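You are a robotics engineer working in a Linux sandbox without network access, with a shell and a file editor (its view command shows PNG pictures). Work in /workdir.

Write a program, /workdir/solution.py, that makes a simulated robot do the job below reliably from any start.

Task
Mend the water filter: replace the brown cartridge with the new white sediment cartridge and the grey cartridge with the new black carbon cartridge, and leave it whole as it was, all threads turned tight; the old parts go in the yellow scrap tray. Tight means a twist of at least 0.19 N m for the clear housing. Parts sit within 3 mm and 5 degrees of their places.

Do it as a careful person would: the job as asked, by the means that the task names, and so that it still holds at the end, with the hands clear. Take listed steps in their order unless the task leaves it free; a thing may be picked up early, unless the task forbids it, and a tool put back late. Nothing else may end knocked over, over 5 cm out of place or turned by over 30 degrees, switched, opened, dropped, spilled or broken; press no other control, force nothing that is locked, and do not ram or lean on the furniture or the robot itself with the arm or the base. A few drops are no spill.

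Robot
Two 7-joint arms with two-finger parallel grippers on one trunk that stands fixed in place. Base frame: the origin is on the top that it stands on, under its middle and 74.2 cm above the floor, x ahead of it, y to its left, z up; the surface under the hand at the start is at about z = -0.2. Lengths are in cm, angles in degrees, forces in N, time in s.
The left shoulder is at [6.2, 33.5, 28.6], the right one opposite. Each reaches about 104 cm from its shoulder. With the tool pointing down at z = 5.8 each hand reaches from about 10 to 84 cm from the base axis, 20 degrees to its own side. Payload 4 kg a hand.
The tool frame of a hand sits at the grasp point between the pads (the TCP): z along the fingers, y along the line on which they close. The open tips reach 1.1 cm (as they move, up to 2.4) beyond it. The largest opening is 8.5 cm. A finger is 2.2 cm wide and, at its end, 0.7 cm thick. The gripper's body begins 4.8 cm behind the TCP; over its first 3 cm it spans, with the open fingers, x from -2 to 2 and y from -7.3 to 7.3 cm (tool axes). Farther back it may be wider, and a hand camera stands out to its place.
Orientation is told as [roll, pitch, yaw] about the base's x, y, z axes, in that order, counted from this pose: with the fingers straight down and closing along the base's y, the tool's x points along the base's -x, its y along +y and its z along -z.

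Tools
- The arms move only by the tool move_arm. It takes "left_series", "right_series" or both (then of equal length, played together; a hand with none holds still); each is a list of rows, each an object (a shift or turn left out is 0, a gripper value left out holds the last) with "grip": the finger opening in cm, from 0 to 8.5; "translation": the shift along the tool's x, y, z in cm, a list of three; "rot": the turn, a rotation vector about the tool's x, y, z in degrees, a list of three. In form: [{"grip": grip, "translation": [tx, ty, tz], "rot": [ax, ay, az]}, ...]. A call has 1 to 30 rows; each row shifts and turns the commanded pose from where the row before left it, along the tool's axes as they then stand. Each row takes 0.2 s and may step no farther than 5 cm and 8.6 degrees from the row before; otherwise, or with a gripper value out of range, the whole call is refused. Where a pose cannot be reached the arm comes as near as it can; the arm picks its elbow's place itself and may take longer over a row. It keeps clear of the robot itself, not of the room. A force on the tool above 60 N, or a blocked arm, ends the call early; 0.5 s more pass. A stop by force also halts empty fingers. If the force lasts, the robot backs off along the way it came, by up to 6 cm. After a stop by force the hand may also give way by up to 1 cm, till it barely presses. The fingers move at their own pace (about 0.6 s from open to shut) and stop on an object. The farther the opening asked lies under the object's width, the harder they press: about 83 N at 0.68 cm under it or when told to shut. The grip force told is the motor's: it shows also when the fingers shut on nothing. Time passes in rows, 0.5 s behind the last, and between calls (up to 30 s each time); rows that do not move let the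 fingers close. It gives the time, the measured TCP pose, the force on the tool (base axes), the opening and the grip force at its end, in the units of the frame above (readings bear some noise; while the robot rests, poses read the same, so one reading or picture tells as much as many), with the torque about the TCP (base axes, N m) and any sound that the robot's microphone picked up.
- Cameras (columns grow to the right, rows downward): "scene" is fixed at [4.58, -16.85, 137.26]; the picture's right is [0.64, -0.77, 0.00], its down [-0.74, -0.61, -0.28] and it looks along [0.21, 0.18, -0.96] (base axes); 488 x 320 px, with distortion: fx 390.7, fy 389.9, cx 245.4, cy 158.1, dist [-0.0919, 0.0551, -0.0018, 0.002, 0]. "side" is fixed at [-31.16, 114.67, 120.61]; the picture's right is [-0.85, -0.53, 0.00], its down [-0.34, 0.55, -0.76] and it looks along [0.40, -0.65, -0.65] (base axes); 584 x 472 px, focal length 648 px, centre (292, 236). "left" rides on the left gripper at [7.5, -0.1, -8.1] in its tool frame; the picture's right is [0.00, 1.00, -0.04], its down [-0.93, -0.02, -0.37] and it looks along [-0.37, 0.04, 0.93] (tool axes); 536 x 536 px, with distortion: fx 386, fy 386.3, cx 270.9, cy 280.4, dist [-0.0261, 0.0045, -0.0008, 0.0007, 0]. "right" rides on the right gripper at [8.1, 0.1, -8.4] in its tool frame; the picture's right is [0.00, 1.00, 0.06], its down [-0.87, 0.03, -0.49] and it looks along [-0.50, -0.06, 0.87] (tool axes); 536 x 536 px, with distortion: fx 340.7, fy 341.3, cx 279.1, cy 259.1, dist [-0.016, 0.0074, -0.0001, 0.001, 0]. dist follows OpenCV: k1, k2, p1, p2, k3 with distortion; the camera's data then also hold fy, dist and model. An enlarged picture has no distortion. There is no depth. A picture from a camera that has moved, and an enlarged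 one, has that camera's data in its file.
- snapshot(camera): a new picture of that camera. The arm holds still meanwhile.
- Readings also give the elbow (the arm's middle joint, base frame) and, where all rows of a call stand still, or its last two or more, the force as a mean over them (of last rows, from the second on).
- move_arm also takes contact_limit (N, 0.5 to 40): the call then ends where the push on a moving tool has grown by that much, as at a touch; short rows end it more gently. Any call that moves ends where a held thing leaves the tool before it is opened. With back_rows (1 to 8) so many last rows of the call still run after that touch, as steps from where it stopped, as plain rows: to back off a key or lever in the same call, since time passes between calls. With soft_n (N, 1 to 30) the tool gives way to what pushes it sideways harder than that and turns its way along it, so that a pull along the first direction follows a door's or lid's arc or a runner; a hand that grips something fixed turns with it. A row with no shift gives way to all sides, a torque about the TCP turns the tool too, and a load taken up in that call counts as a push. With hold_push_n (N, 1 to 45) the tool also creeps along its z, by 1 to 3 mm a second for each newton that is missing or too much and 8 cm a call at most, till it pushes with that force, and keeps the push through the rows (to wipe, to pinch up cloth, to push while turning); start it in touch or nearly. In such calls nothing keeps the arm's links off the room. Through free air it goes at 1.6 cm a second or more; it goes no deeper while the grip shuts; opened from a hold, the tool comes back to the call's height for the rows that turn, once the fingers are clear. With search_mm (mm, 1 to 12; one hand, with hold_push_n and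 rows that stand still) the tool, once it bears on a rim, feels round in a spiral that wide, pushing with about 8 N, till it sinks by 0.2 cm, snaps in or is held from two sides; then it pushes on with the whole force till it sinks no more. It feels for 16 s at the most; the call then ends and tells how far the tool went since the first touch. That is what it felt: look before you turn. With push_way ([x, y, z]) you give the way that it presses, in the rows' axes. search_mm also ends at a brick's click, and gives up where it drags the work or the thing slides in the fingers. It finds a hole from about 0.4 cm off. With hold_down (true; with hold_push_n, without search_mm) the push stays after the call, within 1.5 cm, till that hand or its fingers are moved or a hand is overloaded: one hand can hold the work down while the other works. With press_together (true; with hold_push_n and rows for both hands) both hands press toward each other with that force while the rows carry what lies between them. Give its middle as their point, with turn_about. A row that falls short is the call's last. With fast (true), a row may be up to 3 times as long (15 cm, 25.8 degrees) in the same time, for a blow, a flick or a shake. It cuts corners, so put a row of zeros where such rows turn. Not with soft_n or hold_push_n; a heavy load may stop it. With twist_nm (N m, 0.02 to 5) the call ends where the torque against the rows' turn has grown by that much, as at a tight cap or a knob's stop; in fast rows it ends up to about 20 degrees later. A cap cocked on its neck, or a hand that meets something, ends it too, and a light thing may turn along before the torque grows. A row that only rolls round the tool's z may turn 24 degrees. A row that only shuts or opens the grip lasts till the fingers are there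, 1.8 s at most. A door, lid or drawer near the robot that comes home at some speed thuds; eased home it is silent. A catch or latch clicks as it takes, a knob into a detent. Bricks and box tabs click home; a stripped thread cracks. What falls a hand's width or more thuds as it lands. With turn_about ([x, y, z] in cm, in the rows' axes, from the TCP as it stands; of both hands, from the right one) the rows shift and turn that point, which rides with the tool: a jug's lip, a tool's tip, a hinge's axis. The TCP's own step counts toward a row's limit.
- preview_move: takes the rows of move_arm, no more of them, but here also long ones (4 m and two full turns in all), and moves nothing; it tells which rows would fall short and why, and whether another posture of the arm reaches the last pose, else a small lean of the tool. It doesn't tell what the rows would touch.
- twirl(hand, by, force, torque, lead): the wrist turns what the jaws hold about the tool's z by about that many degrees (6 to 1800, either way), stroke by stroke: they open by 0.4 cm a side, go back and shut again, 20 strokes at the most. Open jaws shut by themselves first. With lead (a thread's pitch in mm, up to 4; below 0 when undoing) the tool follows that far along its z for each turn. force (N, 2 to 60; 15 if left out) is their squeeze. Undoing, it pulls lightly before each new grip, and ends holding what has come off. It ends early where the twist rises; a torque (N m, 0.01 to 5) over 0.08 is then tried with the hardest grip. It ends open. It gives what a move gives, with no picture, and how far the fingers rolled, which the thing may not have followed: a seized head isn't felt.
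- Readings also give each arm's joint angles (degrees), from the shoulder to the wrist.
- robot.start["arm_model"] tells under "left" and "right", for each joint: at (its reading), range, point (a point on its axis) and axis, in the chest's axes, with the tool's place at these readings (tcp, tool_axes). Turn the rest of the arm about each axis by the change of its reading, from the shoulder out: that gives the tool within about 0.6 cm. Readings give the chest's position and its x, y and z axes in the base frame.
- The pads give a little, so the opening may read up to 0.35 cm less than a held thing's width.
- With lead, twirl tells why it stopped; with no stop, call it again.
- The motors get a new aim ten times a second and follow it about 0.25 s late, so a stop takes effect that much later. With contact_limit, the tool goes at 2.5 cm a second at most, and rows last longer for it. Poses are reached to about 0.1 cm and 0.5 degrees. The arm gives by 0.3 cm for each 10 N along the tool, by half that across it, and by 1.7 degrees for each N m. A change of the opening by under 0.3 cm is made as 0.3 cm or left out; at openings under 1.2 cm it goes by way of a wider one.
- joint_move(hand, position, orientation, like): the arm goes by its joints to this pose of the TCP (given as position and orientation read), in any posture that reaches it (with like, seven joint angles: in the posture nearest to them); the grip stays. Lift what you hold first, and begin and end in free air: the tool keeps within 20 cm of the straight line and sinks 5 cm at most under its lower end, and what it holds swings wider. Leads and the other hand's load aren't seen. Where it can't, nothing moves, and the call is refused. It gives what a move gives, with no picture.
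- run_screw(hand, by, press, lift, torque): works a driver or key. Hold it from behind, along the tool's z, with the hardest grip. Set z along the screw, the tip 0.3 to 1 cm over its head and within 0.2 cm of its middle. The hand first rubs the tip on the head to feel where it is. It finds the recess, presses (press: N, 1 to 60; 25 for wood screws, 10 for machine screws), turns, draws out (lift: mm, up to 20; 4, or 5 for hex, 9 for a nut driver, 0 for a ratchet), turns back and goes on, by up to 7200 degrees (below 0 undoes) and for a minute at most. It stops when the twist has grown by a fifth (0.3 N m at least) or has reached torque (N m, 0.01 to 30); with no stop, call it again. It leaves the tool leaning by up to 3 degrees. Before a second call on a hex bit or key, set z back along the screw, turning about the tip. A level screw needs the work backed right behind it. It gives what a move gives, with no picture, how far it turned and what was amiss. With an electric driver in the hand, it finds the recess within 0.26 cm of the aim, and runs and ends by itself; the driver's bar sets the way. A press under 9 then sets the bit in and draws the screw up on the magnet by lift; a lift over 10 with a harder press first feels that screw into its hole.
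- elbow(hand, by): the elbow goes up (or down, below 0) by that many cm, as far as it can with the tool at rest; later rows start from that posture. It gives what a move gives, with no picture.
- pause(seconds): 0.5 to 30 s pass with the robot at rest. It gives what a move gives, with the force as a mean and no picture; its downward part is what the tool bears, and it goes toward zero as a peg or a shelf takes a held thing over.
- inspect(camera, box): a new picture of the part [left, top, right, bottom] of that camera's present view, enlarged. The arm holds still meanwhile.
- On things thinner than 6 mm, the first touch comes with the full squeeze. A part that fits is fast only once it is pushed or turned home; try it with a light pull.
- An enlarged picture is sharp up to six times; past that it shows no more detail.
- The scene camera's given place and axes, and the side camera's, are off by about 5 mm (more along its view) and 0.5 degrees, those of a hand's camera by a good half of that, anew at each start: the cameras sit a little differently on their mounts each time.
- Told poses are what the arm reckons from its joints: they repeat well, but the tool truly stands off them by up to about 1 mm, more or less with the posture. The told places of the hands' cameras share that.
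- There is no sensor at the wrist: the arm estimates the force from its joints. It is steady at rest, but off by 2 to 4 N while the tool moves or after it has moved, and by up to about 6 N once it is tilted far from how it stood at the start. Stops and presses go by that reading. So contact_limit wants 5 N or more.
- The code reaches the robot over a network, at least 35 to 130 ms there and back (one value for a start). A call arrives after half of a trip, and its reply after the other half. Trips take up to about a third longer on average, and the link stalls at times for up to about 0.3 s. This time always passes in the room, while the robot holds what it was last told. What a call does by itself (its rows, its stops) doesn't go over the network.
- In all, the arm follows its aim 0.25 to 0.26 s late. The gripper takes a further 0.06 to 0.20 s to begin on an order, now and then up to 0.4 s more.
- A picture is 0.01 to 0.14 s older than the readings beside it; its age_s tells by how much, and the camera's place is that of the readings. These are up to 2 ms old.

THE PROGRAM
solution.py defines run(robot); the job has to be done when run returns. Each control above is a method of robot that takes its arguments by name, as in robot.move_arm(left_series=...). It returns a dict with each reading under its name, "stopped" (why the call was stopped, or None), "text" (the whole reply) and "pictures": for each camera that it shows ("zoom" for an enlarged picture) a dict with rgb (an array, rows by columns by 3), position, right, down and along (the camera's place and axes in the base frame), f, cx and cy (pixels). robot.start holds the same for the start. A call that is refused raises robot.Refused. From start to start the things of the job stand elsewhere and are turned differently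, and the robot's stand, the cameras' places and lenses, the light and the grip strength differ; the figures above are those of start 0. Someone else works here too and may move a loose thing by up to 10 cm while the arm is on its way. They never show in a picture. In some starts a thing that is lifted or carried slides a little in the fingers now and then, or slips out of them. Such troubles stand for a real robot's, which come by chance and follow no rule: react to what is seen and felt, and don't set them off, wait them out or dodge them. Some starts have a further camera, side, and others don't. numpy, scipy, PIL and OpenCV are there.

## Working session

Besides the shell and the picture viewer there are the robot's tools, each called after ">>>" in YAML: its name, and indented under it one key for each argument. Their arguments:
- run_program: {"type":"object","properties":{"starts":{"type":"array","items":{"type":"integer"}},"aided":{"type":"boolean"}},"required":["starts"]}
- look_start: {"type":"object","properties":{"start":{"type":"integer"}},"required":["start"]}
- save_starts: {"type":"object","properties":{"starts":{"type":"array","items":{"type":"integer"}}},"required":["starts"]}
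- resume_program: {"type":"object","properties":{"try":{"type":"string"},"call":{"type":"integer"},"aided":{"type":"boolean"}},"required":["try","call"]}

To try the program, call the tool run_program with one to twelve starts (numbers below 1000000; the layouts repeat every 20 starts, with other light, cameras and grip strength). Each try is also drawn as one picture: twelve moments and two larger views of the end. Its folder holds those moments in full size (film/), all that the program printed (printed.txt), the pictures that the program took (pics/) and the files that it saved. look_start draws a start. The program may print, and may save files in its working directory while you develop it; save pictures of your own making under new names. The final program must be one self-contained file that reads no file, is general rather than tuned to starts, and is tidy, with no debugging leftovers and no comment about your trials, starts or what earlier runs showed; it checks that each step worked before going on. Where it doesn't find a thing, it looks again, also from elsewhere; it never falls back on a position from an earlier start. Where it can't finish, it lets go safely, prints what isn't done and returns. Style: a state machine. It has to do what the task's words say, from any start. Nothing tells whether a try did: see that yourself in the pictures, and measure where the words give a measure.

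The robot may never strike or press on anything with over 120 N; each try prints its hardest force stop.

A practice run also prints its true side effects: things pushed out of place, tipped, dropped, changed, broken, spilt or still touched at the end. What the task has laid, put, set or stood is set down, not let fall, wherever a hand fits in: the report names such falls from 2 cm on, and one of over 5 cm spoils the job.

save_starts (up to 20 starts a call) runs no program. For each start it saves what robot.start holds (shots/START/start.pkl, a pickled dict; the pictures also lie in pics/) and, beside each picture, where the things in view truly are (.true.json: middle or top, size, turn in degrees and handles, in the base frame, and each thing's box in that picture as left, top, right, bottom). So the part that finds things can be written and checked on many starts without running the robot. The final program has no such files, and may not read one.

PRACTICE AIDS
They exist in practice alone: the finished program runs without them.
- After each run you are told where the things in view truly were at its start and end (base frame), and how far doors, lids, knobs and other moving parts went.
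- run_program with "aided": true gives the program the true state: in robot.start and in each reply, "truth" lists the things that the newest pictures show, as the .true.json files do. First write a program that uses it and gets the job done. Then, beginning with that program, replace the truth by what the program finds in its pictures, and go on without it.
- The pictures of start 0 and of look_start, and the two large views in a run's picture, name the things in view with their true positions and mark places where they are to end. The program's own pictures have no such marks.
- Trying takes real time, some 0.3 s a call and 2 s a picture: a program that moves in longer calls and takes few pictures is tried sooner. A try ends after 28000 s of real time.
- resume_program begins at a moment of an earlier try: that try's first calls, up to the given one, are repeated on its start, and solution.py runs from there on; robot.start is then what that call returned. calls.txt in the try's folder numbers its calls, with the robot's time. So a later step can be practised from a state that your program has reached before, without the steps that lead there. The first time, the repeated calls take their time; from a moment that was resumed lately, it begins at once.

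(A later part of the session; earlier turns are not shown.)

```bash
cd /workdir && wc -l src/*.py && cat src/$(ls src | grep -v z_ | tail -1)
```

```text
   254 src/a_head.py
   142 src/b_view.py
   316 src/c_find.py
   246 src/d_arm.py
   112 src/e_bench.py
   361 src/f_plan.py
   258 src/g_eyes.py
   470 src/h_job.py
   125 src/z_debug.py
  2284 total
# ---------------------------------------------------------------- the job

class State(Enum):
    SURVEY = auto()
    DECIDE = auto()
    RELOCATE = auto()
    FIND = auto()
    STAND = auto()
    FREE = auto()
    UNSCREW = auto()
    UNCAP = auto()
    SCRAP = auto()
    FIT = auto()
    PRESS = auto()
    TIGHTEN = auto()
    CHECK = auto()
    RECOVER = auto()
    GIVE_UP = auto()
    FINISH = auto()
    DONE = auto()


class Job:
    """The state machine. Each step works on one part and hands back to DECIDE, which picks the next."""

    TRIES_PER_STEP = 8

    def __init__(self, robot):
        link = Link(robot)
        self.bench = Bench()
        self.arms = [Arm(link, "left"), Arm(link, "right")]
        self.pilot = Pilot(self.bench, self.arms)
        self.eyes = Eyes(link, self.bench, self.pilot)
        self.fitter = None          # the arm that turns the housings while the other holds the filter
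        self.brace_room = None      # the room that the holding arm needs
        self.stroke = None          # the angle by which the wrist turns a housing in one go
        self.part = None
        self.checked = False
        self.moved_apart = set()
        self.tries = Counter()

    def run(self):
        state = State.SURVEY
        while state is not State.DONE:
            state = self.step(state)

    def step(self, state):
        if state not in (State.DECIDE, State.GIVE_UP):
            self.tries[state, self.part] += 1
            mending = state in (State.RECOVER, State.STAND, State.FIND)
            if self.tries[state, self.part] > self.TRIES_PER_STEP * (3 if mending else 1):
                return State.GIVE_UP
            self.pilot.variety = 4.0 * min(self.tries[state, self.part] - 1, 4)
        try:
            return getattr(self, state.name.lower())() or State.DECIDE
        except (Setback, ValueError) as setback:
            print(f"{state.name}: {setback}")
            return State.RECOVER

    # States

    def survey(self):
        self.eyes.survey()
        self.share_out_work()

    def open_steps(self):
        """What is still to do, in order, as pairs of a state and its part."""
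        parts, seats, seated = self.bench.parts, self.bench.seats, Place.SEATED
        steps = [(State.FIND, part) for part in parts if part.place is Place.LOST]
        steps += [(State.STAND, part) for part in parts if part.place is Place.LOOSE and part.shape.axis[2] < 0.9]
        steps += [(State.UNSCREW, seat.housing) for seat in seats
                  if seat.housing.place is seated and (seat.crooked or not seat.new.place is seat.cap.place is seated)]
        steps += [(State.UNCAP, seat.cap) for seat in seats
                  if seat.cap.place is seated and seat.new.place is not seated]
        for seat in seats:
            steps += [(State.SCRAP, seat.old)] * (seat.old.place is not Place.SCRAPPED)
            steps += [(State.FIT, seat.new)] * (seat.new.place is not seated)
        for seat in seats:
            steps += [(State.FIT, seat.cap)] * (seat.cap.place is not seated)
            steps += [(State.PRESS, seat.cap)] * (not seat.snapped)
        for seat in seats:
            steps += [(State.FIT, seat.housing)] * (seat.housing.place is not seated)
            steps += [(State.TIGHTEN, seat.housing)] * (not seat.tight)
        return steps

    def decide(self):
        if self.fitter is None:
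            return State.SURVEY
        steps = self.open_steps()
        self.checked = self.checked and not steps
        state, self.part = steps[0] if steps else (State.FINISH if self.checked else State.CHECK, None)
        if self.bench.in_doubt:
            state = State.RELOCATE
        braced = state in (State.UNSCREW, State.TIGHTEN) or (state is State.FIT and self.part.kind is HOUSING)
        if self.pilot.holder and not braced:
            self.pilot.make_room(self.pilot.holder)
        return state

    def relocate(self):
        self.eyes.relocate()

    def find(self):
        self.eyes.search(self.part)

    def stand(self):
        """Stand a part upright where the fitting arm can take it from above."""
        leans = (0, 45, -45, 35, -35, 25, -25, 60, -60, 90, -90, 120, -120)
        grasp = self.pilot.best_grasp(self.part, self.arms, leans, self.parking(self.part))
        if grasp is None:
            return State.FREE
        self.take(self.part, grasp)
        self.park(grasp.arm)
        return State.DECIDE

    def free(self):
        """Make room round a part that no hand can get at: move its neighbour, or nudge it into the open."""
        bench, part = self.bench, self.part
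        if part is part.seat.old and bench.in_tray(part):
            part.place = Place.SCRAPPED
            return State.DECIDE
        for other in sorted(bench.parts, key=lambda other: other.shape.distance(part.shape.core).min()):
            near = other.shape.distance(part.shape.core).min() < 3 + other.shape.height
            if other is not part and other.place is Place.LOOSE and near and (part, other) not in self.moved_apart:
                self.moved_apart.add((part, other))
                self.part = other
                return State.STAND
        grasp, (way, length) = self.pilot.best_poke(part, range(0, 51, 10)), self.pilot.way_out(part)
        arm = grasp.arm
        self.reach_for(part, replace(grasp, pose=grasp.pose.shifted(-0.5 * way)))
        down = (-UP @ arm.pose.axes).tolist()
        slides = part.shape.upright or abs(way @ part.shape.axis) > 0.9
        arm.press(TOUCH, push_way=down)
        arm.move(arm.pose.shifted(way * (length if slides else 3)), 0.2, hold_push_n=TOUCH, push_way=down)
        part.place = Place.LOST
        self.pilot.rise(arm)
        return State.DECIDE

    def unscrew(self):
        arm, housing = self.fitter, self.part
        self.take(housing, self.start_of_stroke(housing, -1))
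        for turned in np.arange(self.stroke, 2 * THREAD_TURN, self.stroke):
            if arm.roll(-self.stroke, 12, THREAD_PITCH, twist_nm=1.6):
                raise Setback("the housing does not turn")
            if turned > THREAD_TURN + 100:
                start = arm.pose
                if not arm.feel(start.raised(1.2), 0.1):
                    break
                arm.move(start)
            self.change_grip(arm, self.stroke)
        else:
            raise Setback("the housing does not come off its thread")
        housing.place, housing.seat.turned = Place.HELD, 0.0
        housing.seat.tight = housing.seat.crooked = False
        arm.load.centre[2] -= THREAD_PITCH * THREAD_TURN / 360
        self.park(arm)

    def uncap(self):
        """Pull a cap off; if the fingers keep slipping on it, push it off by pulling at the cartridge under it."""
        pilot, cap, seat = self.pilot, self.part, self.part.seat
        part = seat.old if seat.pulls % 3 == 2 else cap
        holder, _ = pilot.best_holder(part)
        self.hold_filter(holder, part, CAP_FORCE)
        arm = pilot.other(holder)
        _, grasp = pilot.best_pull(arm, part, holder.body)
        if grasp is None:
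            raise Setback("the hand cannot get at the cap")
        self.take(part, grasp)
        seat.pulls += 1
        start = arm.pose
        if not arm.pull():
            raise Setback("the cap does not come off")
        if part is cap:
            cap.place = Place.HELD
            self.park(arm)
        else:
            cap.place = Place.LOST
            arm.feel(start, 0.1)
            self.let_go(arm, Place.SEATED)

    def scrap(self):
        part = self.part
        grasp = self.pilot.best_grasp(part, self.arms, (0, 20, -20, 40, -40), self.pilot.tray_spots(part))
        if grasp is None:
            part.place = Place.LOOSE
            return State.STAND
        arm = grasp.arm
        self.take(part, grasp)
        if arm.feel(arm.pose.raised(2), 0.25):
            raise Setback(f"the {part.kind.name} is stuck")
        part.place = Place.HELD
        for _ in range(3):
            self.lift(arm)
            planned, pose = self.bench.tray.centre, self.placement(arm, self.pilot.tray_spots(part))
            self.eyes.track_tray(self.eyes.approach(arm, self.pilot.aloft(arm, pose)))
            if level_distance(planned, self.bench.tray.centre) < 2:
                break
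        self.set_down(arm, self.placement(arm, self.pilot.tray_spots(part)), Place.SCRAPPED)
        return State.DECIDE

    def fit(self):
        """Put a new cartridge, a cap or a housing on its seat."""
        part = self.part
        arms = [self.fitter] if part.kind is HOUSING else self.arms
        grasp = self.pilot.best_grasp(part, arms, (0,), self.seat_spot(part), part.seat.parts)
        if grasp is None and self.pilot.holder:
            self.pilot.release()
            return State.FIT
        if grasp is None:
            return State.STAND
        arm = grasp.arm
        self.take(part, grasp)
        self.lift(arm)
        arm.link.snapped = False
        self.lower_onto_seat(arm, part)
        if part.kind is HOUSING:
            arm.press(8, 4, search_mm=4)
            part.place = Place.SEATED
            return State.TIGHTEN
        if part.kind is CAP:
            arm.press(15)
            part.seat.snapped = arm.link.snapped
        self.let_go(arm, Place.SEATED)
        return State.DECIDE

    def press(self):
        """Press on a cap with the shut fingers, harder and harder, until it is heard to snap onto its post."""
        cap, grasp = self.part, self.pilot.best_poke(self.part, (0,))
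        arm = grasp.arm
        arm.link.snapped = False
        self.reach_for(cap, grasp)
        for _ in range(24):
            if arm.link.snapped or arm.push > CAP_FORCE + 6 or arm.move(arm.pose.raised(-0.3), 0.16):
                break
        cap.seat.snapped = arm.link.snapped or arm.push > CAP_FORCE + 6
        self.pilot.rise(arm)

    def tighten(self):
        """Screw a housing down until it twice running withstands the twist; an early stop means a crossed thread."""
        arm, housing, seat = self.fitter, self.part, self.part.seat
        if arm.part is not housing:
            self.take(housing, self.start_of_stroke(housing, 1))
        for _ in range(int(1.8 * THREAD_TURN / self.stroke)):
            start, rolled, stopped = arm.pose, 0, False
            while rolled < self.stroke - 8:
                stopped_before, rolled_before = stopped, rolled
                stopped = arm.roll(self.stroke - rolled, 1 if stopped else 2, THREAD_PITCH, twist_nm=TIGHT_TWIST)
                rolled = angle_between(start.axes[:, 0], arm.pose.axes[:, 0]) if stopped else self.stroke
                seat.turned += rolled - rolled_before
                if stopped and "torque" not in stopped:
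                    raise Setback("the hand was stopped while turning the housing")
                if stopped and stopped_before and rolled < rolled_before + 5:
                    seat.crooked = seat.turned < THREAD_TURN / 2
                    seat.tight = not seat.crooked
                    self.let_go(arm, Place.SEATED)
                    return
            self.change_grip(arm, -rolled)
        if not arm.feel(arm.pose.raised(1.2), 0.1):
            housing.place = Place.HELD
        raise Setback("the housing does not get tight")

    def check(self):
        self.eyes.check_result()
        self.checked = True

    def recover(self):
        """Get the hands empty and up, whatever went wrong."""
        for arm in self.arms:
            if arm.part and arm.part.place is Place.SEATED:
                self.let_go(arm, Place.SEATED)
            elif arm.part:
                self.pilot.release()
                self.pilot.make_room(arm)
                self.park(arm)
            elif arm is not self.pilot.holder:
                self.pilot.rise(arm)

    def give_up(self):
        for arm in sorted(self.arms, key=lambda arm: arm is self.pilot.holder):
            try:
                if arm.part:
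                    arm.feel(arm.pose.raised(self.bench.table - 1 - arm.held.centre[2] + arm.held.rise))
                    self.let_go(arm, Place.LOOSE)
                self.pilot.rest(arm)
            except Setback as setback:
                print(f"GIVE_UP: {setback}")
        steps = [f"{state.name.lower()} the {part.kind.name}" for state, part in self.open_steps()]
        print("Not done: " + (", ".join(steps) or "the last check"))
        return State.DONE

    def finish(self):
        for arm in self.arms:
            self.pilot.rest(arm)
        print("The filter has its new cartridges and is closed tight; the old ones are in the tray.")
        return State.DONE

    # Handling

    def share_out_work(self):
        """Choose which arm turns the housings and which one holds the filter down."""
        pilot = self.pilot
        pilot.release()
        holder, pose = pilot.best_holder(self.bench.seats[0].housing)
        self.fitter, self.brace_room = pilot.other(holder), pilot.brace_room(holder, pose)

    def parking(self, part):
        holder = self.pilot.holder
        if holder:
            return self.pilot.parking_spots(self.pilot.other(holder), part, holder.body)
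        return self.pilot.parking_spots(self.fitter, part, self.brace_room)

    def seat_spot(self, part):
        return [self.bench.home(part).foot], [0.0]

    def placement(self, arm, spots, without=()):
        feet, costs = spots
        cost, pose = self.pilot.best_placement(arm, arm.load, feet, costs, without) if len(feet) else (BLOCKED, None)
        if cost >= BLOCKED and self.pilot.holder:
            self.pilot.release()
            return self.placement(arm, spots, without)
        if cost >= BLOCKED:
            raise Setback(f"there is no room to put the {arm.part.kind.name} down")
        return pose

    def hold_filter(self, arm, part, force):
        """Press the loose filter onto the board with one hand, for the other to work on a part."""
        pilot = self.pilot
        if pilot.holder is arm and arm.push > force / 2:
            return
        pilot.make_room(arm)
        self.eyes.track_filter(self.eyes.look_at(self.bench.deck.position + UP * 5, 2, [arm]))
        _, pose = pilot.best_brace(arm, part)
        if pose is None:
            self.share_out_work()
            raise Setback("there is no room to hold the filter down")
        arm.grip(0)
        pilot.travel(arm, pilot.aloft(arm, pose))
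        if arm.feel(pose.raised(1.2)):
            raise Setback("the holding hand touched something over the deck")
        arm.press(force, int(force / 2.7), push_way=(-UP @ pose.axes).tolist(), soft_n=2, hold_down=True)
        if np.linalg.norm(arm.pose.position - pose.position) > 1.5 or arm.push < force / 2:
            raise Setback("the holding hand does not bear on the deck")
        pilot.holder = arm

    def start_of_stroke(self, housing, way):
        self.hold_filter(self.pilot.other(self.fitter), housing, BRACE_FORCE)
        cost, middle, self.stroke = self.pilot.stroke(self.fitter, housing.seat, self.pilot.holder.body)
        if cost >= BLOCKED:
            self.share_out_work()
            raise Setback("there is no room to turn the housing")
        angle = way * self.stroke / 2
        pose = middle.pose.turned(turn(UP, angle), middle.pose.position)
        return replace(middle, pose=pose, splay=middle.splay + ELBOW_DRIFT * angle)

    def reach_for(self, part, grasp):
        """Go to a part, see where exactly it is by now, and bring the fingers down to it."""
        arm, pose, planned = grasp.arm, grasp.pose, part.shape
        self.pilot.make_room(arm)
        arm.grip(grasp.opening)
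        clear = max(planned.centre[2] + planned.rise + 4.5 - pose.position[2], 3)
        views = self.eyes.approach(arm, pose.raised(clear), grasp.splay)
        if part.place is Place.SEATED:
            self.eyes.track_filter(views)
        else:
            self.eyes.track(part, views)
        shift = part.shape.centre - planned.centre
        if np.linalg.norm(shift) > 1.5 or angle_between(planned.axis, part.shape.axis) > 12:
            raise Setback(f"the {part.kind.name} has moved")
        swivel = 0 if planned.upright else bearing(part.shape.axis) - bearing(planned.axis)
        pose = pose.turned(turn(UP, swivel), planned.centre).shifted(shift)
        arm.glide(pose.raised(clear - 0.7))
        if arm.feel(pose) and arm.pose.position[2] > pose.position[2] + 0.5:
            raise Setback(f"the fingers touched something on their way to the {part.kind.name}")

    def take(self, part, grasp):
        self.reach_for(part, grasp)
        self.close_fingers(grasp.arm, part)
        if part.place is not Place.SEATED:
            part.place = Place.HELD

    def close_fingers(self, arm, part):
        width = 2 * part.shape.radius
        arm.grip(width - SQUEEZE)
        if not arm.squeezing or abs(arm.opening - width) > 0.55:
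            arm.grip(open_width(part.shape))
            if part.place is not Place.SEATED:
                part.place = Place.LOST
            raise Setback(f"the fingers did not get the {part.kind.name}")
        arm.part, arm.load = part, in_hand(part, arm.pose)

    def open_fingers(self, arm, place):
        part = arm.give_up_part(place)
        if place is Place.SEATED:
            part.shape = self.bench.home(part)
        arm.grip(2 * part.shape.radius + 1.5)
        return part

    def let_go(self, arm, place):
        self.open_fingers(arm, place)
        self.pilot.rise(arm)

    def change_grip(self, arm, degrees):
        """Let go of a housing, turn the wrist back and take hold again."""
        housing = self.open_fingers(arm, Place.SEATED)
        arm.roll(degrees, 12)
        pose = arm.pose
        arm.glide(Pose(at_height(housing.shape.centre, pose.position[2]), tool_axes(bearing(-pose.axes[:, 0]))))
        self.close_fingers(arm, housing)

    def lift(self, arm):
        """Raise the held part over everything and see how it sits in the fingers."""
        self.pilot.rise(arm)
        self.eyes.view(arm)

    def park(self, arm):
        self.lift(arm)
        self.set_down(arm, self.placement(arm, self.parking(arm.part)), Place.LOOSE)

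    def set_down(self, arm, pose, place):
        """Carry the held part to where this pose would put it, and lower it until it stands."""
        bench, target = self.bench, arm.load.out_of(pose)
        here = arm.pose
        if level_distance(here.position, pose.position) > 0.3 or angle_between(here.axes[:, 0], pose.axes[:, 0]) > 3:
            self.pilot.travel(arm, self.pilot.aloft(arm, pose))
        self.eyes.view(arm)
        pose = aligned(arm.pose, arm.load, target)
        if not (arm.feel(pose.raised(1.3)) or arm.feel(pose.raised(-2), 0.15)):
            raise Setback("the part found nothing to stand on")
        if self.height_over(arm, target, 1.0) > 1.0:
            bench.spots = bench.spots[np.linalg.norm((bench.spots - target.centre)[:, :2], axis=1) > 6]
            raise Setback("something is in the way of setting the part down")
        self.let_go(arm, place)

    def height_over(self, arm, target, expected):
        """How far the held part is over its target; if that is more than expected, it may have slid."""
        if arm.held.centre[2] - target.centre[2] > expected:
            self.eyes.view(arm)
        return arm.held.centre[2] - target.centre[2]

    def lower_onto_seat(self, arm, part):
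        bench = self.bench
        if part.kind is HOUSING:
            grasp = self.start_of_stroke(part, 1)
            tallest, rest, splay, pose = CAP.seat_level + CAP.height, 1.5, grasp.splay, grasp.pose
        else:
            tallest, rest, splay, pose = POST_HEIGHT, 0.7, 0, self.placement(arm, self.seat_spot(part), part.seat.parts)
        entry = (tallest - part.kind.seat_level) * bench.scale
        self.eyes.track_filter(self.eyes.approach(arm, self.pilot.aloft(arm, pose), splay))
        home = bench.home(part)
        pose = aligned(arm.pose, arm.load, home)
        arm.glide(pose.raised(entry + 3))
        for _ in range(3):
            for height, step in ((entry + 0.8, 0.5), (entry - 0.8, 0.15), (min(1.6, entry - 0.9), 0.5), (-1.2, 0.15)):
                if arm.pose.position[2] > pose.position[2] + height and arm.feel(pose.raised(height), step):
                    break
            if self.height_over(arm, home, rest) < rest:
                return
            arm.press(8, search_mm=4)
            pose = pose.shifted(at_height(arm.pose.position - pose.position, 0))
        raise Setback(f"the {part.kind.name} does not go down onto its seat")


def aligned(pose, load, target):
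    """The pose nearest to a given one that puts a held part at the target."""
    held = load.out_of(pose)
    tilt = Rotation.from_rotvec(np.cross(held.axis, target.axis)).as_matrix()
    return pose.turned(tilt, held.centre).shifted(target.centre - held.centre)


def run(robot):
    Job(robot).run()
```

```bash
cd /workdir && cat src/a_head.py src/d_arm.py
```

```text
"""Mend the water filter: swap both cartridges, scrap the old ones and close the filter again.

Lengths are in cm, angles in degrees and forces in N, in the base frame unless said otherwise.
"""
from collections import Counter
from copy import copy
from dataclasses import dataclass, replace
from enum import Enum, auto
from itertools import combinations, product

import cv2
import numpy as np
from scipy.optimize import least_squares
from scipy.spatial.distance import cdist
from scipy.spatial.transform import Rotation


@dataclass(frozen=True)
class Kind:
    """A kind of part, with its size at scale 1."""
    name: str
    colour: str
    radius: float
    height: float
    rims: tuple         # its circular edges, as shares of its height and of its radius
    seat_level: float   # height of its foot over the deck when it is in place
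    bite: float         # how far the fingertips go down its sides
    reversible: bool    # whether either end may be up


HOUSING = Kind("clear housing", "any", 2.65, 11.7, ((0, 1), (0.11, 1.03), (0.115, 0.9), (1, 0.99)), 0.0, 3.8, False)
CAP = Kind("blue end cap", "blue", 1.46, 1.9, ((0, 1), (0, 0.42), (1, 0.91)), 8.8, 1.55, False)
BROWN = Kind("brown cartridge", "brown", 1.72, 8.8, ((0, 1), (0, 0.41), (1, 1), (1, 0.41)), 0.0, 4.8, True)
GREY = replace(BROWN, name="grey cartridge", colour="any")
WHITE = replace(BROWN, name="white sediment cartridge", colour="white")
BLACK = replace(BROWN, name="black carbon cartridge", colour="black")

# The filter's design at scale 1; its true scale is measured from the spacing of its seats.
SEAT_SPACING = 10.2
BASE_SIZE = np.array([22.4, 10.2, 3.7])
POST_RADIUS, POST_HEIGHT = 0.6, 10.1
RING_RADIUS, RING_HEIGHT = 2.25, 0.95
SPOUT_CENTRE, SPOUT_SIZE = np.array([12.3, 2.8, 3.9]), np.array([5.8, 1.0, 7.8])
THREAD_PITCH, THREAD_TURN = 0.3, 720.0

TRAY_SIDE, TRAY_HEIGHT, TRAY_FLOOR = 13.6, 2.5, 0.4
LEAFLET_WIDTH, LEAFLET_HEIGHT, LEAFLET_LEAN, LEAFLET_DEPTH = 42.0, 26.5, 13.5, 20.5
BOARD_THICKNESS = 1.0
MAST_FOOT = np.array([-2.0, 0.0, 0.0])

SHOULDER_TORQUE = 3700.0    # N cm
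ARM_WEIGHTS = np.array([19.4, 19.3, 11.5])      # lumped at the elbow, the wrist and the fingers
ELBOW_DRIFT = 0.27          # the share of a hand's roll by which the arm splays its elbow meanwhile
WIDE_OPEN = 8.5
SQUEEZE = 1.0               # how far under a part's width the fingers are told to close
CONFIRMED = 0.18            # the likeness from which on a part counts as seen where it is expected
RECOGNISED = 0.3            # and anywhere else
TOUCH = 6.0                 # the force that counts as a touch
BRACE_FORCE = 30.0          # with which one hand holds the filter down while a housing is turned
CAP_FORCE = 44.0            # the most that a cap takes to come off or to go home
TIGHT_TWIST = 0.5           # N m: well over the 0.19 asked, as the reading is coarse

UP = np.array([0.0, 0.0, 1.0])
ACROSS = np.array([0.0, 1.0, 0.0])
FINGERS_DOWN = np.diag([-1.0, 1.0, -1.0])


class Setback(Exception):
    """A step did not work out; the state machine takes stock and tries again."""


class Refusal(Setback):
    """The robot would not make a move."""


# ---------------------------------------------------------------- geometry

def unit(v):
    return v / np.maximum(np.linalg.norm(v, axis=-1, keepdims=True), 1e-9)


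def heading(degrees):
    return np.array([np.cos(np.radians(degrees)), np.sin(np.radians(degrees)), 0.0])


def bearing(v):
    return float(np.degrees(np.arctan2(v[1], v[0])))


def level_distance(a, b):
    return float(np.hypot(a[0] - b[0], a[1] - b[1]))


def at_height(point, z):
    return np.array([point[0], point[1], z])


def turn(axis, degrees):
    """The rotation about an axis by an angle, or a stack of them for an array of angles."""
    return Rotation.from_rotvec(np.multiply.outer(np.radians(degrees), axis)).as_matrix()


def tool_axes(yaw, lean=0.0):
    """Tool axes with the fingers down, then tipped by `lean` about the line that they close on."""
    return turn(UP, yaw) @ FINGERS_DOWN @ turn(ACROSS, lean)


def angle_between(a, b):
    return float(np.degrees(np.arccos(np.clip(a @ b, -1, 1))))


@dataclass
class Pose:
    """A position and axes, or a stack of them."""
    position: np.ndarray
    axes: np.ndarray

    @staticmethod
    def stack(poses):
        return Pose(np.array([pose.position for pose in poses]), np.array([pose.axes for pose in poses]))

    def __getitem__(self, index):
        return Pose(self.position[index], self.axes[index])

    def shifted(self, shift):
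        return Pose(self.position + shift, self.axes)

    def raised(self, height):
        return self.shifted(UP * height)

    def turned(self, rotation, pivot):
        return Pose(pivot + rotation @ (self.position - pivot), rotation @ self.axes)

    def carry(self, points):
        """Points given in this pose's frame, in the base frame."""
        return self.position[..., None, :] + np.asarray(points) @ np.swapaxes(self.axes, -1, -2)


@dataclass
class Balls:
    centres: np.ndarray
    radii: np.ndarray

    def distance(self, points):
        centres = self.centres.reshape(-1, 3)
        gaps = cdist(points.reshape(-1, 3), centres) - np.resize(self.radii, len(centres))
        return gaps.min(1).reshape(points.shape[:-1])


def _box_distance(excess):
    return np.linalg.norm(np.maximum(excess, 0), axis=-1) + np.minimum(excess.max(axis=-1), 0)


@dataclass
class Box:
    centre: np.ndarray
    axes: np.ndarray
    size: np.ndarray

    def distance(self, points):
        return _box_distance(np.abs((points - self.centre) @ self.axes) - np.asarray(self.size) / 2)

    def outline(self, _eye, grown=0.0):
        """The corners, which enclose its silhouette from anywhere."""
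        corners = np.array(list(product((-1, 1), repeat=3))) * (np.asarray(self.size) / 2 + grown)
        return Pose(self.centre, self.axes).carry(corners)

    def contour(self, eye):
        """Points round the silhouette of a level box seen from above, its corners left out."""
        half, eye = np.asarray(self.size) / 2, (eye - self.centre) @ self.axes
        points = []
        for x, y in ((1, 0), (0, 1), (-1, 0), (0, -1)):
            level = -1 if eye[:2] @ (x, y) > half[:2] @ np.abs((x, y)) else 1
            points += [(x - y * run, y + x * run, level) for run in np.linspace(-0.75, 0.75, 14)]
        return Pose(self.centre, self.axes).carry(points * half)


@dataclass
class Cylinder:
    centre: np.ndarray
    axis: np.ndarray
    radius: float
    height: float

    @property
    def top(self):
        return self.centre + self.axis * self.height / 2

    @property
    def foot(self):
        return self.centre - self.axis * self.height / 2

    @property
    def upright(self):
        return abs(self.axis[2]) > 0.9

    @property
    def rise(self):
        """How far it reaches above, and below, its centre."""
        return abs(self.axis[2]) * self.height / 2 + np.hypot(*self.axis[:2]) * self.radius

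    @property
    def core(self):
        """Three points on the axis, about which balls of its radius fill it."""
        span = max(self.height / 2 - self.radius, 0)
        return self.centre[..., None, :] + self.axis[..., None, :] * np.array([[-span], [0], [span]])

    def distance(self, points):
        offset = points - self.centre
        along = offset @ self.axis
        across = np.linalg.norm(offset - along[..., None] * self.axis, axis=-1)
        return _box_distance(np.stack([across - self.radius, np.abs(along) - self.height / 2], -1))

    def out_of(self, pose):
        """This cylinder, given in a pose's frame, in the base frame."""
        return replace(self, centre=pose.position + pose.axes @ self.centre, axis=pose.axes @ self.axis)

    def into(self, pose):
        return replace(self, centre=(self.centre - pose.position) @ pose.axes, axis=self.axis @ pose.axes)

    def outline(self, eye, grown=0.0, count=12):
        """Points round the silhouette seen from `eye`: foot arc, side, top arc, side.

        Centre and axis may be stacks of many poses.
        """
        radius, half = self.radius + grown, self.height / 2 + grown
        centre, axis = self.centre[..., None, :], self.axis[..., None, :]
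        rise = np.sum((eye - centre) * axis, -1, keepdims=True)
        across = eye - centre - rise * axis + 1e-6
        facing = unit(across)
        sideways = np.cross(axis, facing)
        tangent = np.arccos(np.minimum(radius / np.linalg.norm(across, axis=-1, keepdims=True), 0.999))
        run = np.linspace(-1, 1, 2 * count + 1)[1::2, None]

        def point(angle, level):
            return centre + level * axis + radius * (np.cos(angle) * facing + np.sin(angle) * sideways)

        def arc(end):
            far_side = np.pi + end * run * (np.pi - tangent)
            return point(np.where(rise * end > half, far_side, -end * run * tangent), end * half)

        return np.concatenate([arc(-1), point(tangent, run * half), arc(1), point(-tangent, -run * half)], -2)

    def circle(self, radius, count=24):
        """Points round a circle on the top face."""
        first = unit(np.cross(self.axis, [0.6, 0.8, 0.1]))
        angle = np.linspace(0, 2 * np.pi, count, endpoint=False)[:, None]
        return self.top + radius * (np.cos(angle) * first + np.sin(angle) * np.cross(self.axis, first))


def standing(foot, radius, height):
    return Cylinder(foot + UP * height / 2, UP, radius, height)


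# ---------------------------------------------------------------- the arms

class Link:
    """The robot's controls, and its newest readings."""

    def __init__(self, robot):
        self.robot = robot
        self.readings = dict(robot.start)
        self.snapped = False    # whether the last sound of a push fit was that of going home

    def call(self, control, **arguments):
        try:
            reply = getattr(self.robot, control)(**arguments)
        except self.robot.Refused as refusal:
            raise Refusal(f"the robot refused a call ({refusal})") from refusal
        self.readings.update(reply)
        sounds = " ".join(line for line in reply["text"].splitlines() if line.startswith("heard"))
        if "snap" in sounds or "pop" in sounds:
            self.snapped = sounds.rfind("snap") > sounds.rfind("pop")
        return reply

    def picture(self, camera):
        return self.call("snapshot", camera=camera)["pictures"][camera]


def hand_balls(opening):
    """Rows of (x, y, z, radius) that enclose a hand with a little to spare, in the tool frame."""
    tip, gap = fingertip(opening), opening / 2
    half = [(x, gap + 0.35, tip - back, 0.65) for x in (-0.55, 0.55) for back in (0.6, 1.6)]
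    half += [(0, gap + 0.9, tip - 2.9, 1.4), (0, gap + 1.6, tip - 4.5, 1.9),
             (0, 5.3, -6.2, 2.3), (0, 2.2, -6.4, 2.3), (5.5, 2.5, -17, 3.6),
             (-4.6, 0.7, -9.2, 1.6), (-4.6, 0.7, -11, 1.6)]
    middle = [(0, 0, -9.5, 4.4), (0, 0, -14, 4.9), (0, 0, -19, 5.2), (0, 0, -25, 5.6),
              (8, 0, -8.5, 3.3), (5, 0, -11, 3.0)]
    return np.array(half + [(x, -y, z, radius) for x, y, z, radius in half] + middle)


class Arm:
    """One arm: its geometry with the elbow up, its moves, and the part that it holds."""

    def __init__(self, link, side):
        self.link, self.side = link, side
        self.sign = 1 if side == "left" else -1
        model = link.readings["arm_model"][side]
        points = np.array([*model["point"], model["tcp"]]) + link.readings["chest position"]
        self.shoulder = at_height(points[0], points[1][2])
        self.lengths = np.linalg.norm(np.diff(points[1::2], axis=0), axis=1)
        self.limits = np.array(model["range"]) + np.outer([5, 5, 5, 1.5, 5, 3, 8], [1, -1])
        self.limits[3, 0], self.limits[5, 0] = 25, 12
        self.mount = np.zeros(6)
        self.part = None
        self.load = None

    def reading(self, name):
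        return np.array(self.link.readings[f"{self.side}_{name}"], float)

    @property
    def pose(self):
        axes = Rotation.from_euler("xyz", self.reading("orientation"), degrees=True).as_matrix()
        return Pose(self.reading("position"), axes @ FINGERS_DOWN)

    @property
    def joints(self):
        return self.reading("joint angles")

    @property
    def opening(self):
        return float(self.reading("width"))

    @property
    def squeezing(self):
        return self.reading("grip_force") > 6

    @property
    def push(self):
        """The force with which the hand bears down."""
        return self.reading("contact_force")[2]

    @property
    def held(self):
        """The held part's shape in the base frame."""
        return self.load.out_of(self.pose)

    def solve(self, pose, splay=0.0):
        """The joint angles that reach a pose with the elbow up, or out to one side by a turn of the upper arm."""
        upper, fore, hand = self.lengths
        x, y, z = np.moveaxis(pose.position - hand * pose.axes[..., 2] - self.shoulder, -1, 0)
        bend = np.arccos(np.clip((x * x + y * y + z * z - upper ** 2 - fore ** 2) / (2 * upper * fore), -1, 1))
        ahead, aside, _ = np.multiply.outer(heading(splay), fore * np.sin(bend))
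        reach = np.sqrt(np.maximum(x * x + y * y - aside ** 2, 0))
        swing = np.degrees(np.arctan2(y, x) - np.arctan2(aside, reach))
        pitch = np.degrees(np.arctan2(reach, z) - np.arctan2(ahead, upper + fore * np.cos(bend)))
        bend = np.degrees(bend) * (reach > 0)
        forearm = turn(UP, swing) @ turn(ACROSS, pitch) @ turn(UP, splay) @ turn(ACROSS, bend)
        wrist = np.swapaxes(forearm, -1, -2) @ pose.axes
        twist = np.degrees(np.arctan2(wrist[..., 1, 2], wrist[..., 0, 2]))
        nod = np.degrees(np.arccos(np.clip(wrist[..., 2, 2], -1, 1)))
        roll = np.degrees(np.arctan2(-wrist[..., 2, 1], wrist[..., 2, 0]))
        joints = np.stack([-swing, pitch, np.full_like(pitch, splay), bend, twist, nod, roll], -1)
        return joints * np.resize([self.sign, 1], 7)

    def reaches(self, joints):
        return np.all((joints > self.limits[:, 0]) & (joints < self.limits[:, 1]), -1)

    def chain(self, joints):
        """The elbow, the wrist and the tool's pose at these joint angles."""
        upper, fore, hand = self.lengths
        q, sign = np.moveaxis(joints, -1, 0), self.sign
        axes = turn(UP, -sign * q[0]) @ turn(ACROSS, q[1])
        elbow = self.shoulder + upper * axes[..., 2]
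        axes = axes @ turn(UP, sign * q[2]) @ turn(ACROSS, q[3])
        wrist = elbow + fore * axes[..., 2]
        axes = axes @ turn(UP, sign * q[4]) @ turn(ACROSS, q[5]) @ turn(UP, sign * q[6] + 180)
        return elbow, wrist, Pose(wrist + hand * axes[..., 2], axes)

    def strength(self, joints):
        """How hard the hand can pull upward: the shoulder's motor has to bear the arm's own weight as well."""
        elbow, wrist, pose = self.chain(joints)
        ahead = turn(UP, -self.sign * joints[..., 0])[..., :1]
        levers = ((np.stack([elbow, wrist, pose.position], -2) - self.shoulder) @ ahead)[..., 0]
        return (SHOULDER_TORQUE - levers @ ARM_WEIGHTS) / np.maximum(levers[..., 2], 1)

    def links(self, joints):
        """Balls that enclose the forearm, the elbow and the upper arm at these joint angles."""
        elbow, wrist, _ = self.chain(joints)
        shares = np.linspace(-0.5, 1, 10)
        centres = [elbow + abs(share) * ((wrist if share > 0 else self.shoulder) - elbow) for share in shares]
        return Balls(np.stack(centres, -2), 8.5 - 1.5 * np.abs(shares))

    def balls(self, joints, opening, load=None):
        """Balls that enclose the arm, its hand and a load at these joint angles."""
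        pose, links = self.chain(joints)[2], self.links(joints)
        local = hand_balls(opening)
        if load is not None:
            span = max(load.height / 2 - 0.8 * load.radius, 0)
            local = np.vstack([local] + [(*(load.centre + load.axis * along), 1.2 * load.radius)
                                         for along in np.linspace(-span, span, 4)])
        return Balls(np.concatenate([pose.carry(local[:, :3]), links.centres], -2), np.append(local[:, 3], links.radii))

    @property
    def body(self):
        return self.balls(self.joints, self.opening)

    def act(self, control, **arguments):
        """Make a call; returns why it stopped early, if it did."""
        stopped = self.link.call(control, **arguments)["stopped"]
        if self.part and not self.squeezing:
            self.link.call("pause", seconds=0.5)
            if not self.squeezing:
                part = self.give_up_part(Place.LOST)
                raise Setback(f"the {part.kind.name} slipped out of the fingers")
        return stopped

    def give_up_part(self, place):
        """Note that the held part has left the hand."""
        part = self.part
        part.shape, part.place = self.held, place
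        self.part = self.load = None
        return part

    def play(self, rows, **options):
        for first in range(0, len(rows), 30):
            stopped = self.act("move_arm", **{f"{self.side}_series": rows[first:first + 30]}, **options)
            if stopped:
                return stopped
        return None

    def move(self, goal, step=2.0, **options):
        """Go straight to a pose in rows of that length."""
        start = self.pose
        shift = goal.position - start.position
        spin = Rotation.from_matrix(start.axes.T @ goal.axes).as_rotvec(degrees=True)
        count = int(np.ceil(max(np.linalg.norm(shift) / step, np.linalg.norm(spin) / 6, 1)))
        rows = []
        for index in range(count):
            axes = start.axes @ Rotation.from_rotvec(spin * index / count, degrees=True).as_matrix()
            rows.append({"translation": (shift @ axes / count).tolist(), "rot": (spin / count).tolist()})
        return self.play(rows, **options)

    def glide(self, goal):
        """Go straight to a pose through free air, and correct what is left."""
        for _ in range(3):
            if self.move(goal):
                raise Setback("the hand was stopped on its way")
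            probes = [(0, 0, 0), (0, 0, 8)]
            if np.linalg.norm(self.pose.carry(probes) - goal.carry(probes), axis=1).max() < 0.12:
                break

    def swing(self, start, end):
        """Go from one set of joint angles to another, in legs on which the tool keeps near a straight line."""
        poses = self.chain(np.linspace(start, end, 9))[2]
        path = poses.position
        stray = np.linalg.norm(path - np.linspace(path[0], path[-1], 9), axis=1).max()
        if stray < 10 and path[:, 2].min() > path[[0, -1], 2].min() - 2.5:
            angles = Rotation.from_matrix(poses.axes[-1] @ FINGERS_DOWN).as_euler("xyz", degrees=True)
            try:
                if self.act("joint_move", hand=self.side, position=path[-1].tolist(), orientation=angles.tolist(),
                            like=end.tolist()):
                    raise Setback("the arm was stopped on its way")
                return
            except Refusal:
                if np.abs(end - start).max() < 90:
                    raise
        self.swing(start, (start + end) / 2)
        self.swing((start + end) / 2, end)

    def feel(self, goal, step=0.5):
        """Go slowly toward a pose; returns whether something is in the way.

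        The force reading is coarse, so a touch counts only once it is felt a second time.
        """
        while self.move(goal, step, contact_limit=TOUCH):
            onward = unit(goal.position - self.pose.position) * 0.6
            if self.move(self.pose.shifted(onward), 0.1, contact_limit=TOUCH):
                return True
        return False

    def roll(self, degrees, step, lead=0.0, **options):
        """Turn about the tool's z, following a thread of that pitch."""
        count = int(np.ceil(abs(degrees) / step))
        row = {"rot": [0, 0, degrees / count], "translation": [0, 0, lead * degrees / count / 360]}
        return self.play([row] * count, **options)

    def pull(self):
        """Pull the held part up, harder and harder; returns whether it came free."""
        start = self.pose.position[2]
        for _ in range(16):
            stopped = self.move(self.pose.raised(0.3), 0.16)
            if self.pose.position[2] > start + 1.5 and self.push > -10:
                return True
            if stopped or self.push < -CAP_FORCE - 7:
                break
        for _ in range(16):
            if self.push > -TOUCH or self.move(self.pose.raised(-0.4), 0.16):
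                break
        return False

    def press(self, force, rows=8, **options):
        self.play([{}] * rows, hold_push_n=force, **options)

    def grip(self, opening):
        for _ in range(3):
            if not self.play([{"grip": float(np.clip(opening, 0, WIDE_OPEN))}]):
                break
```

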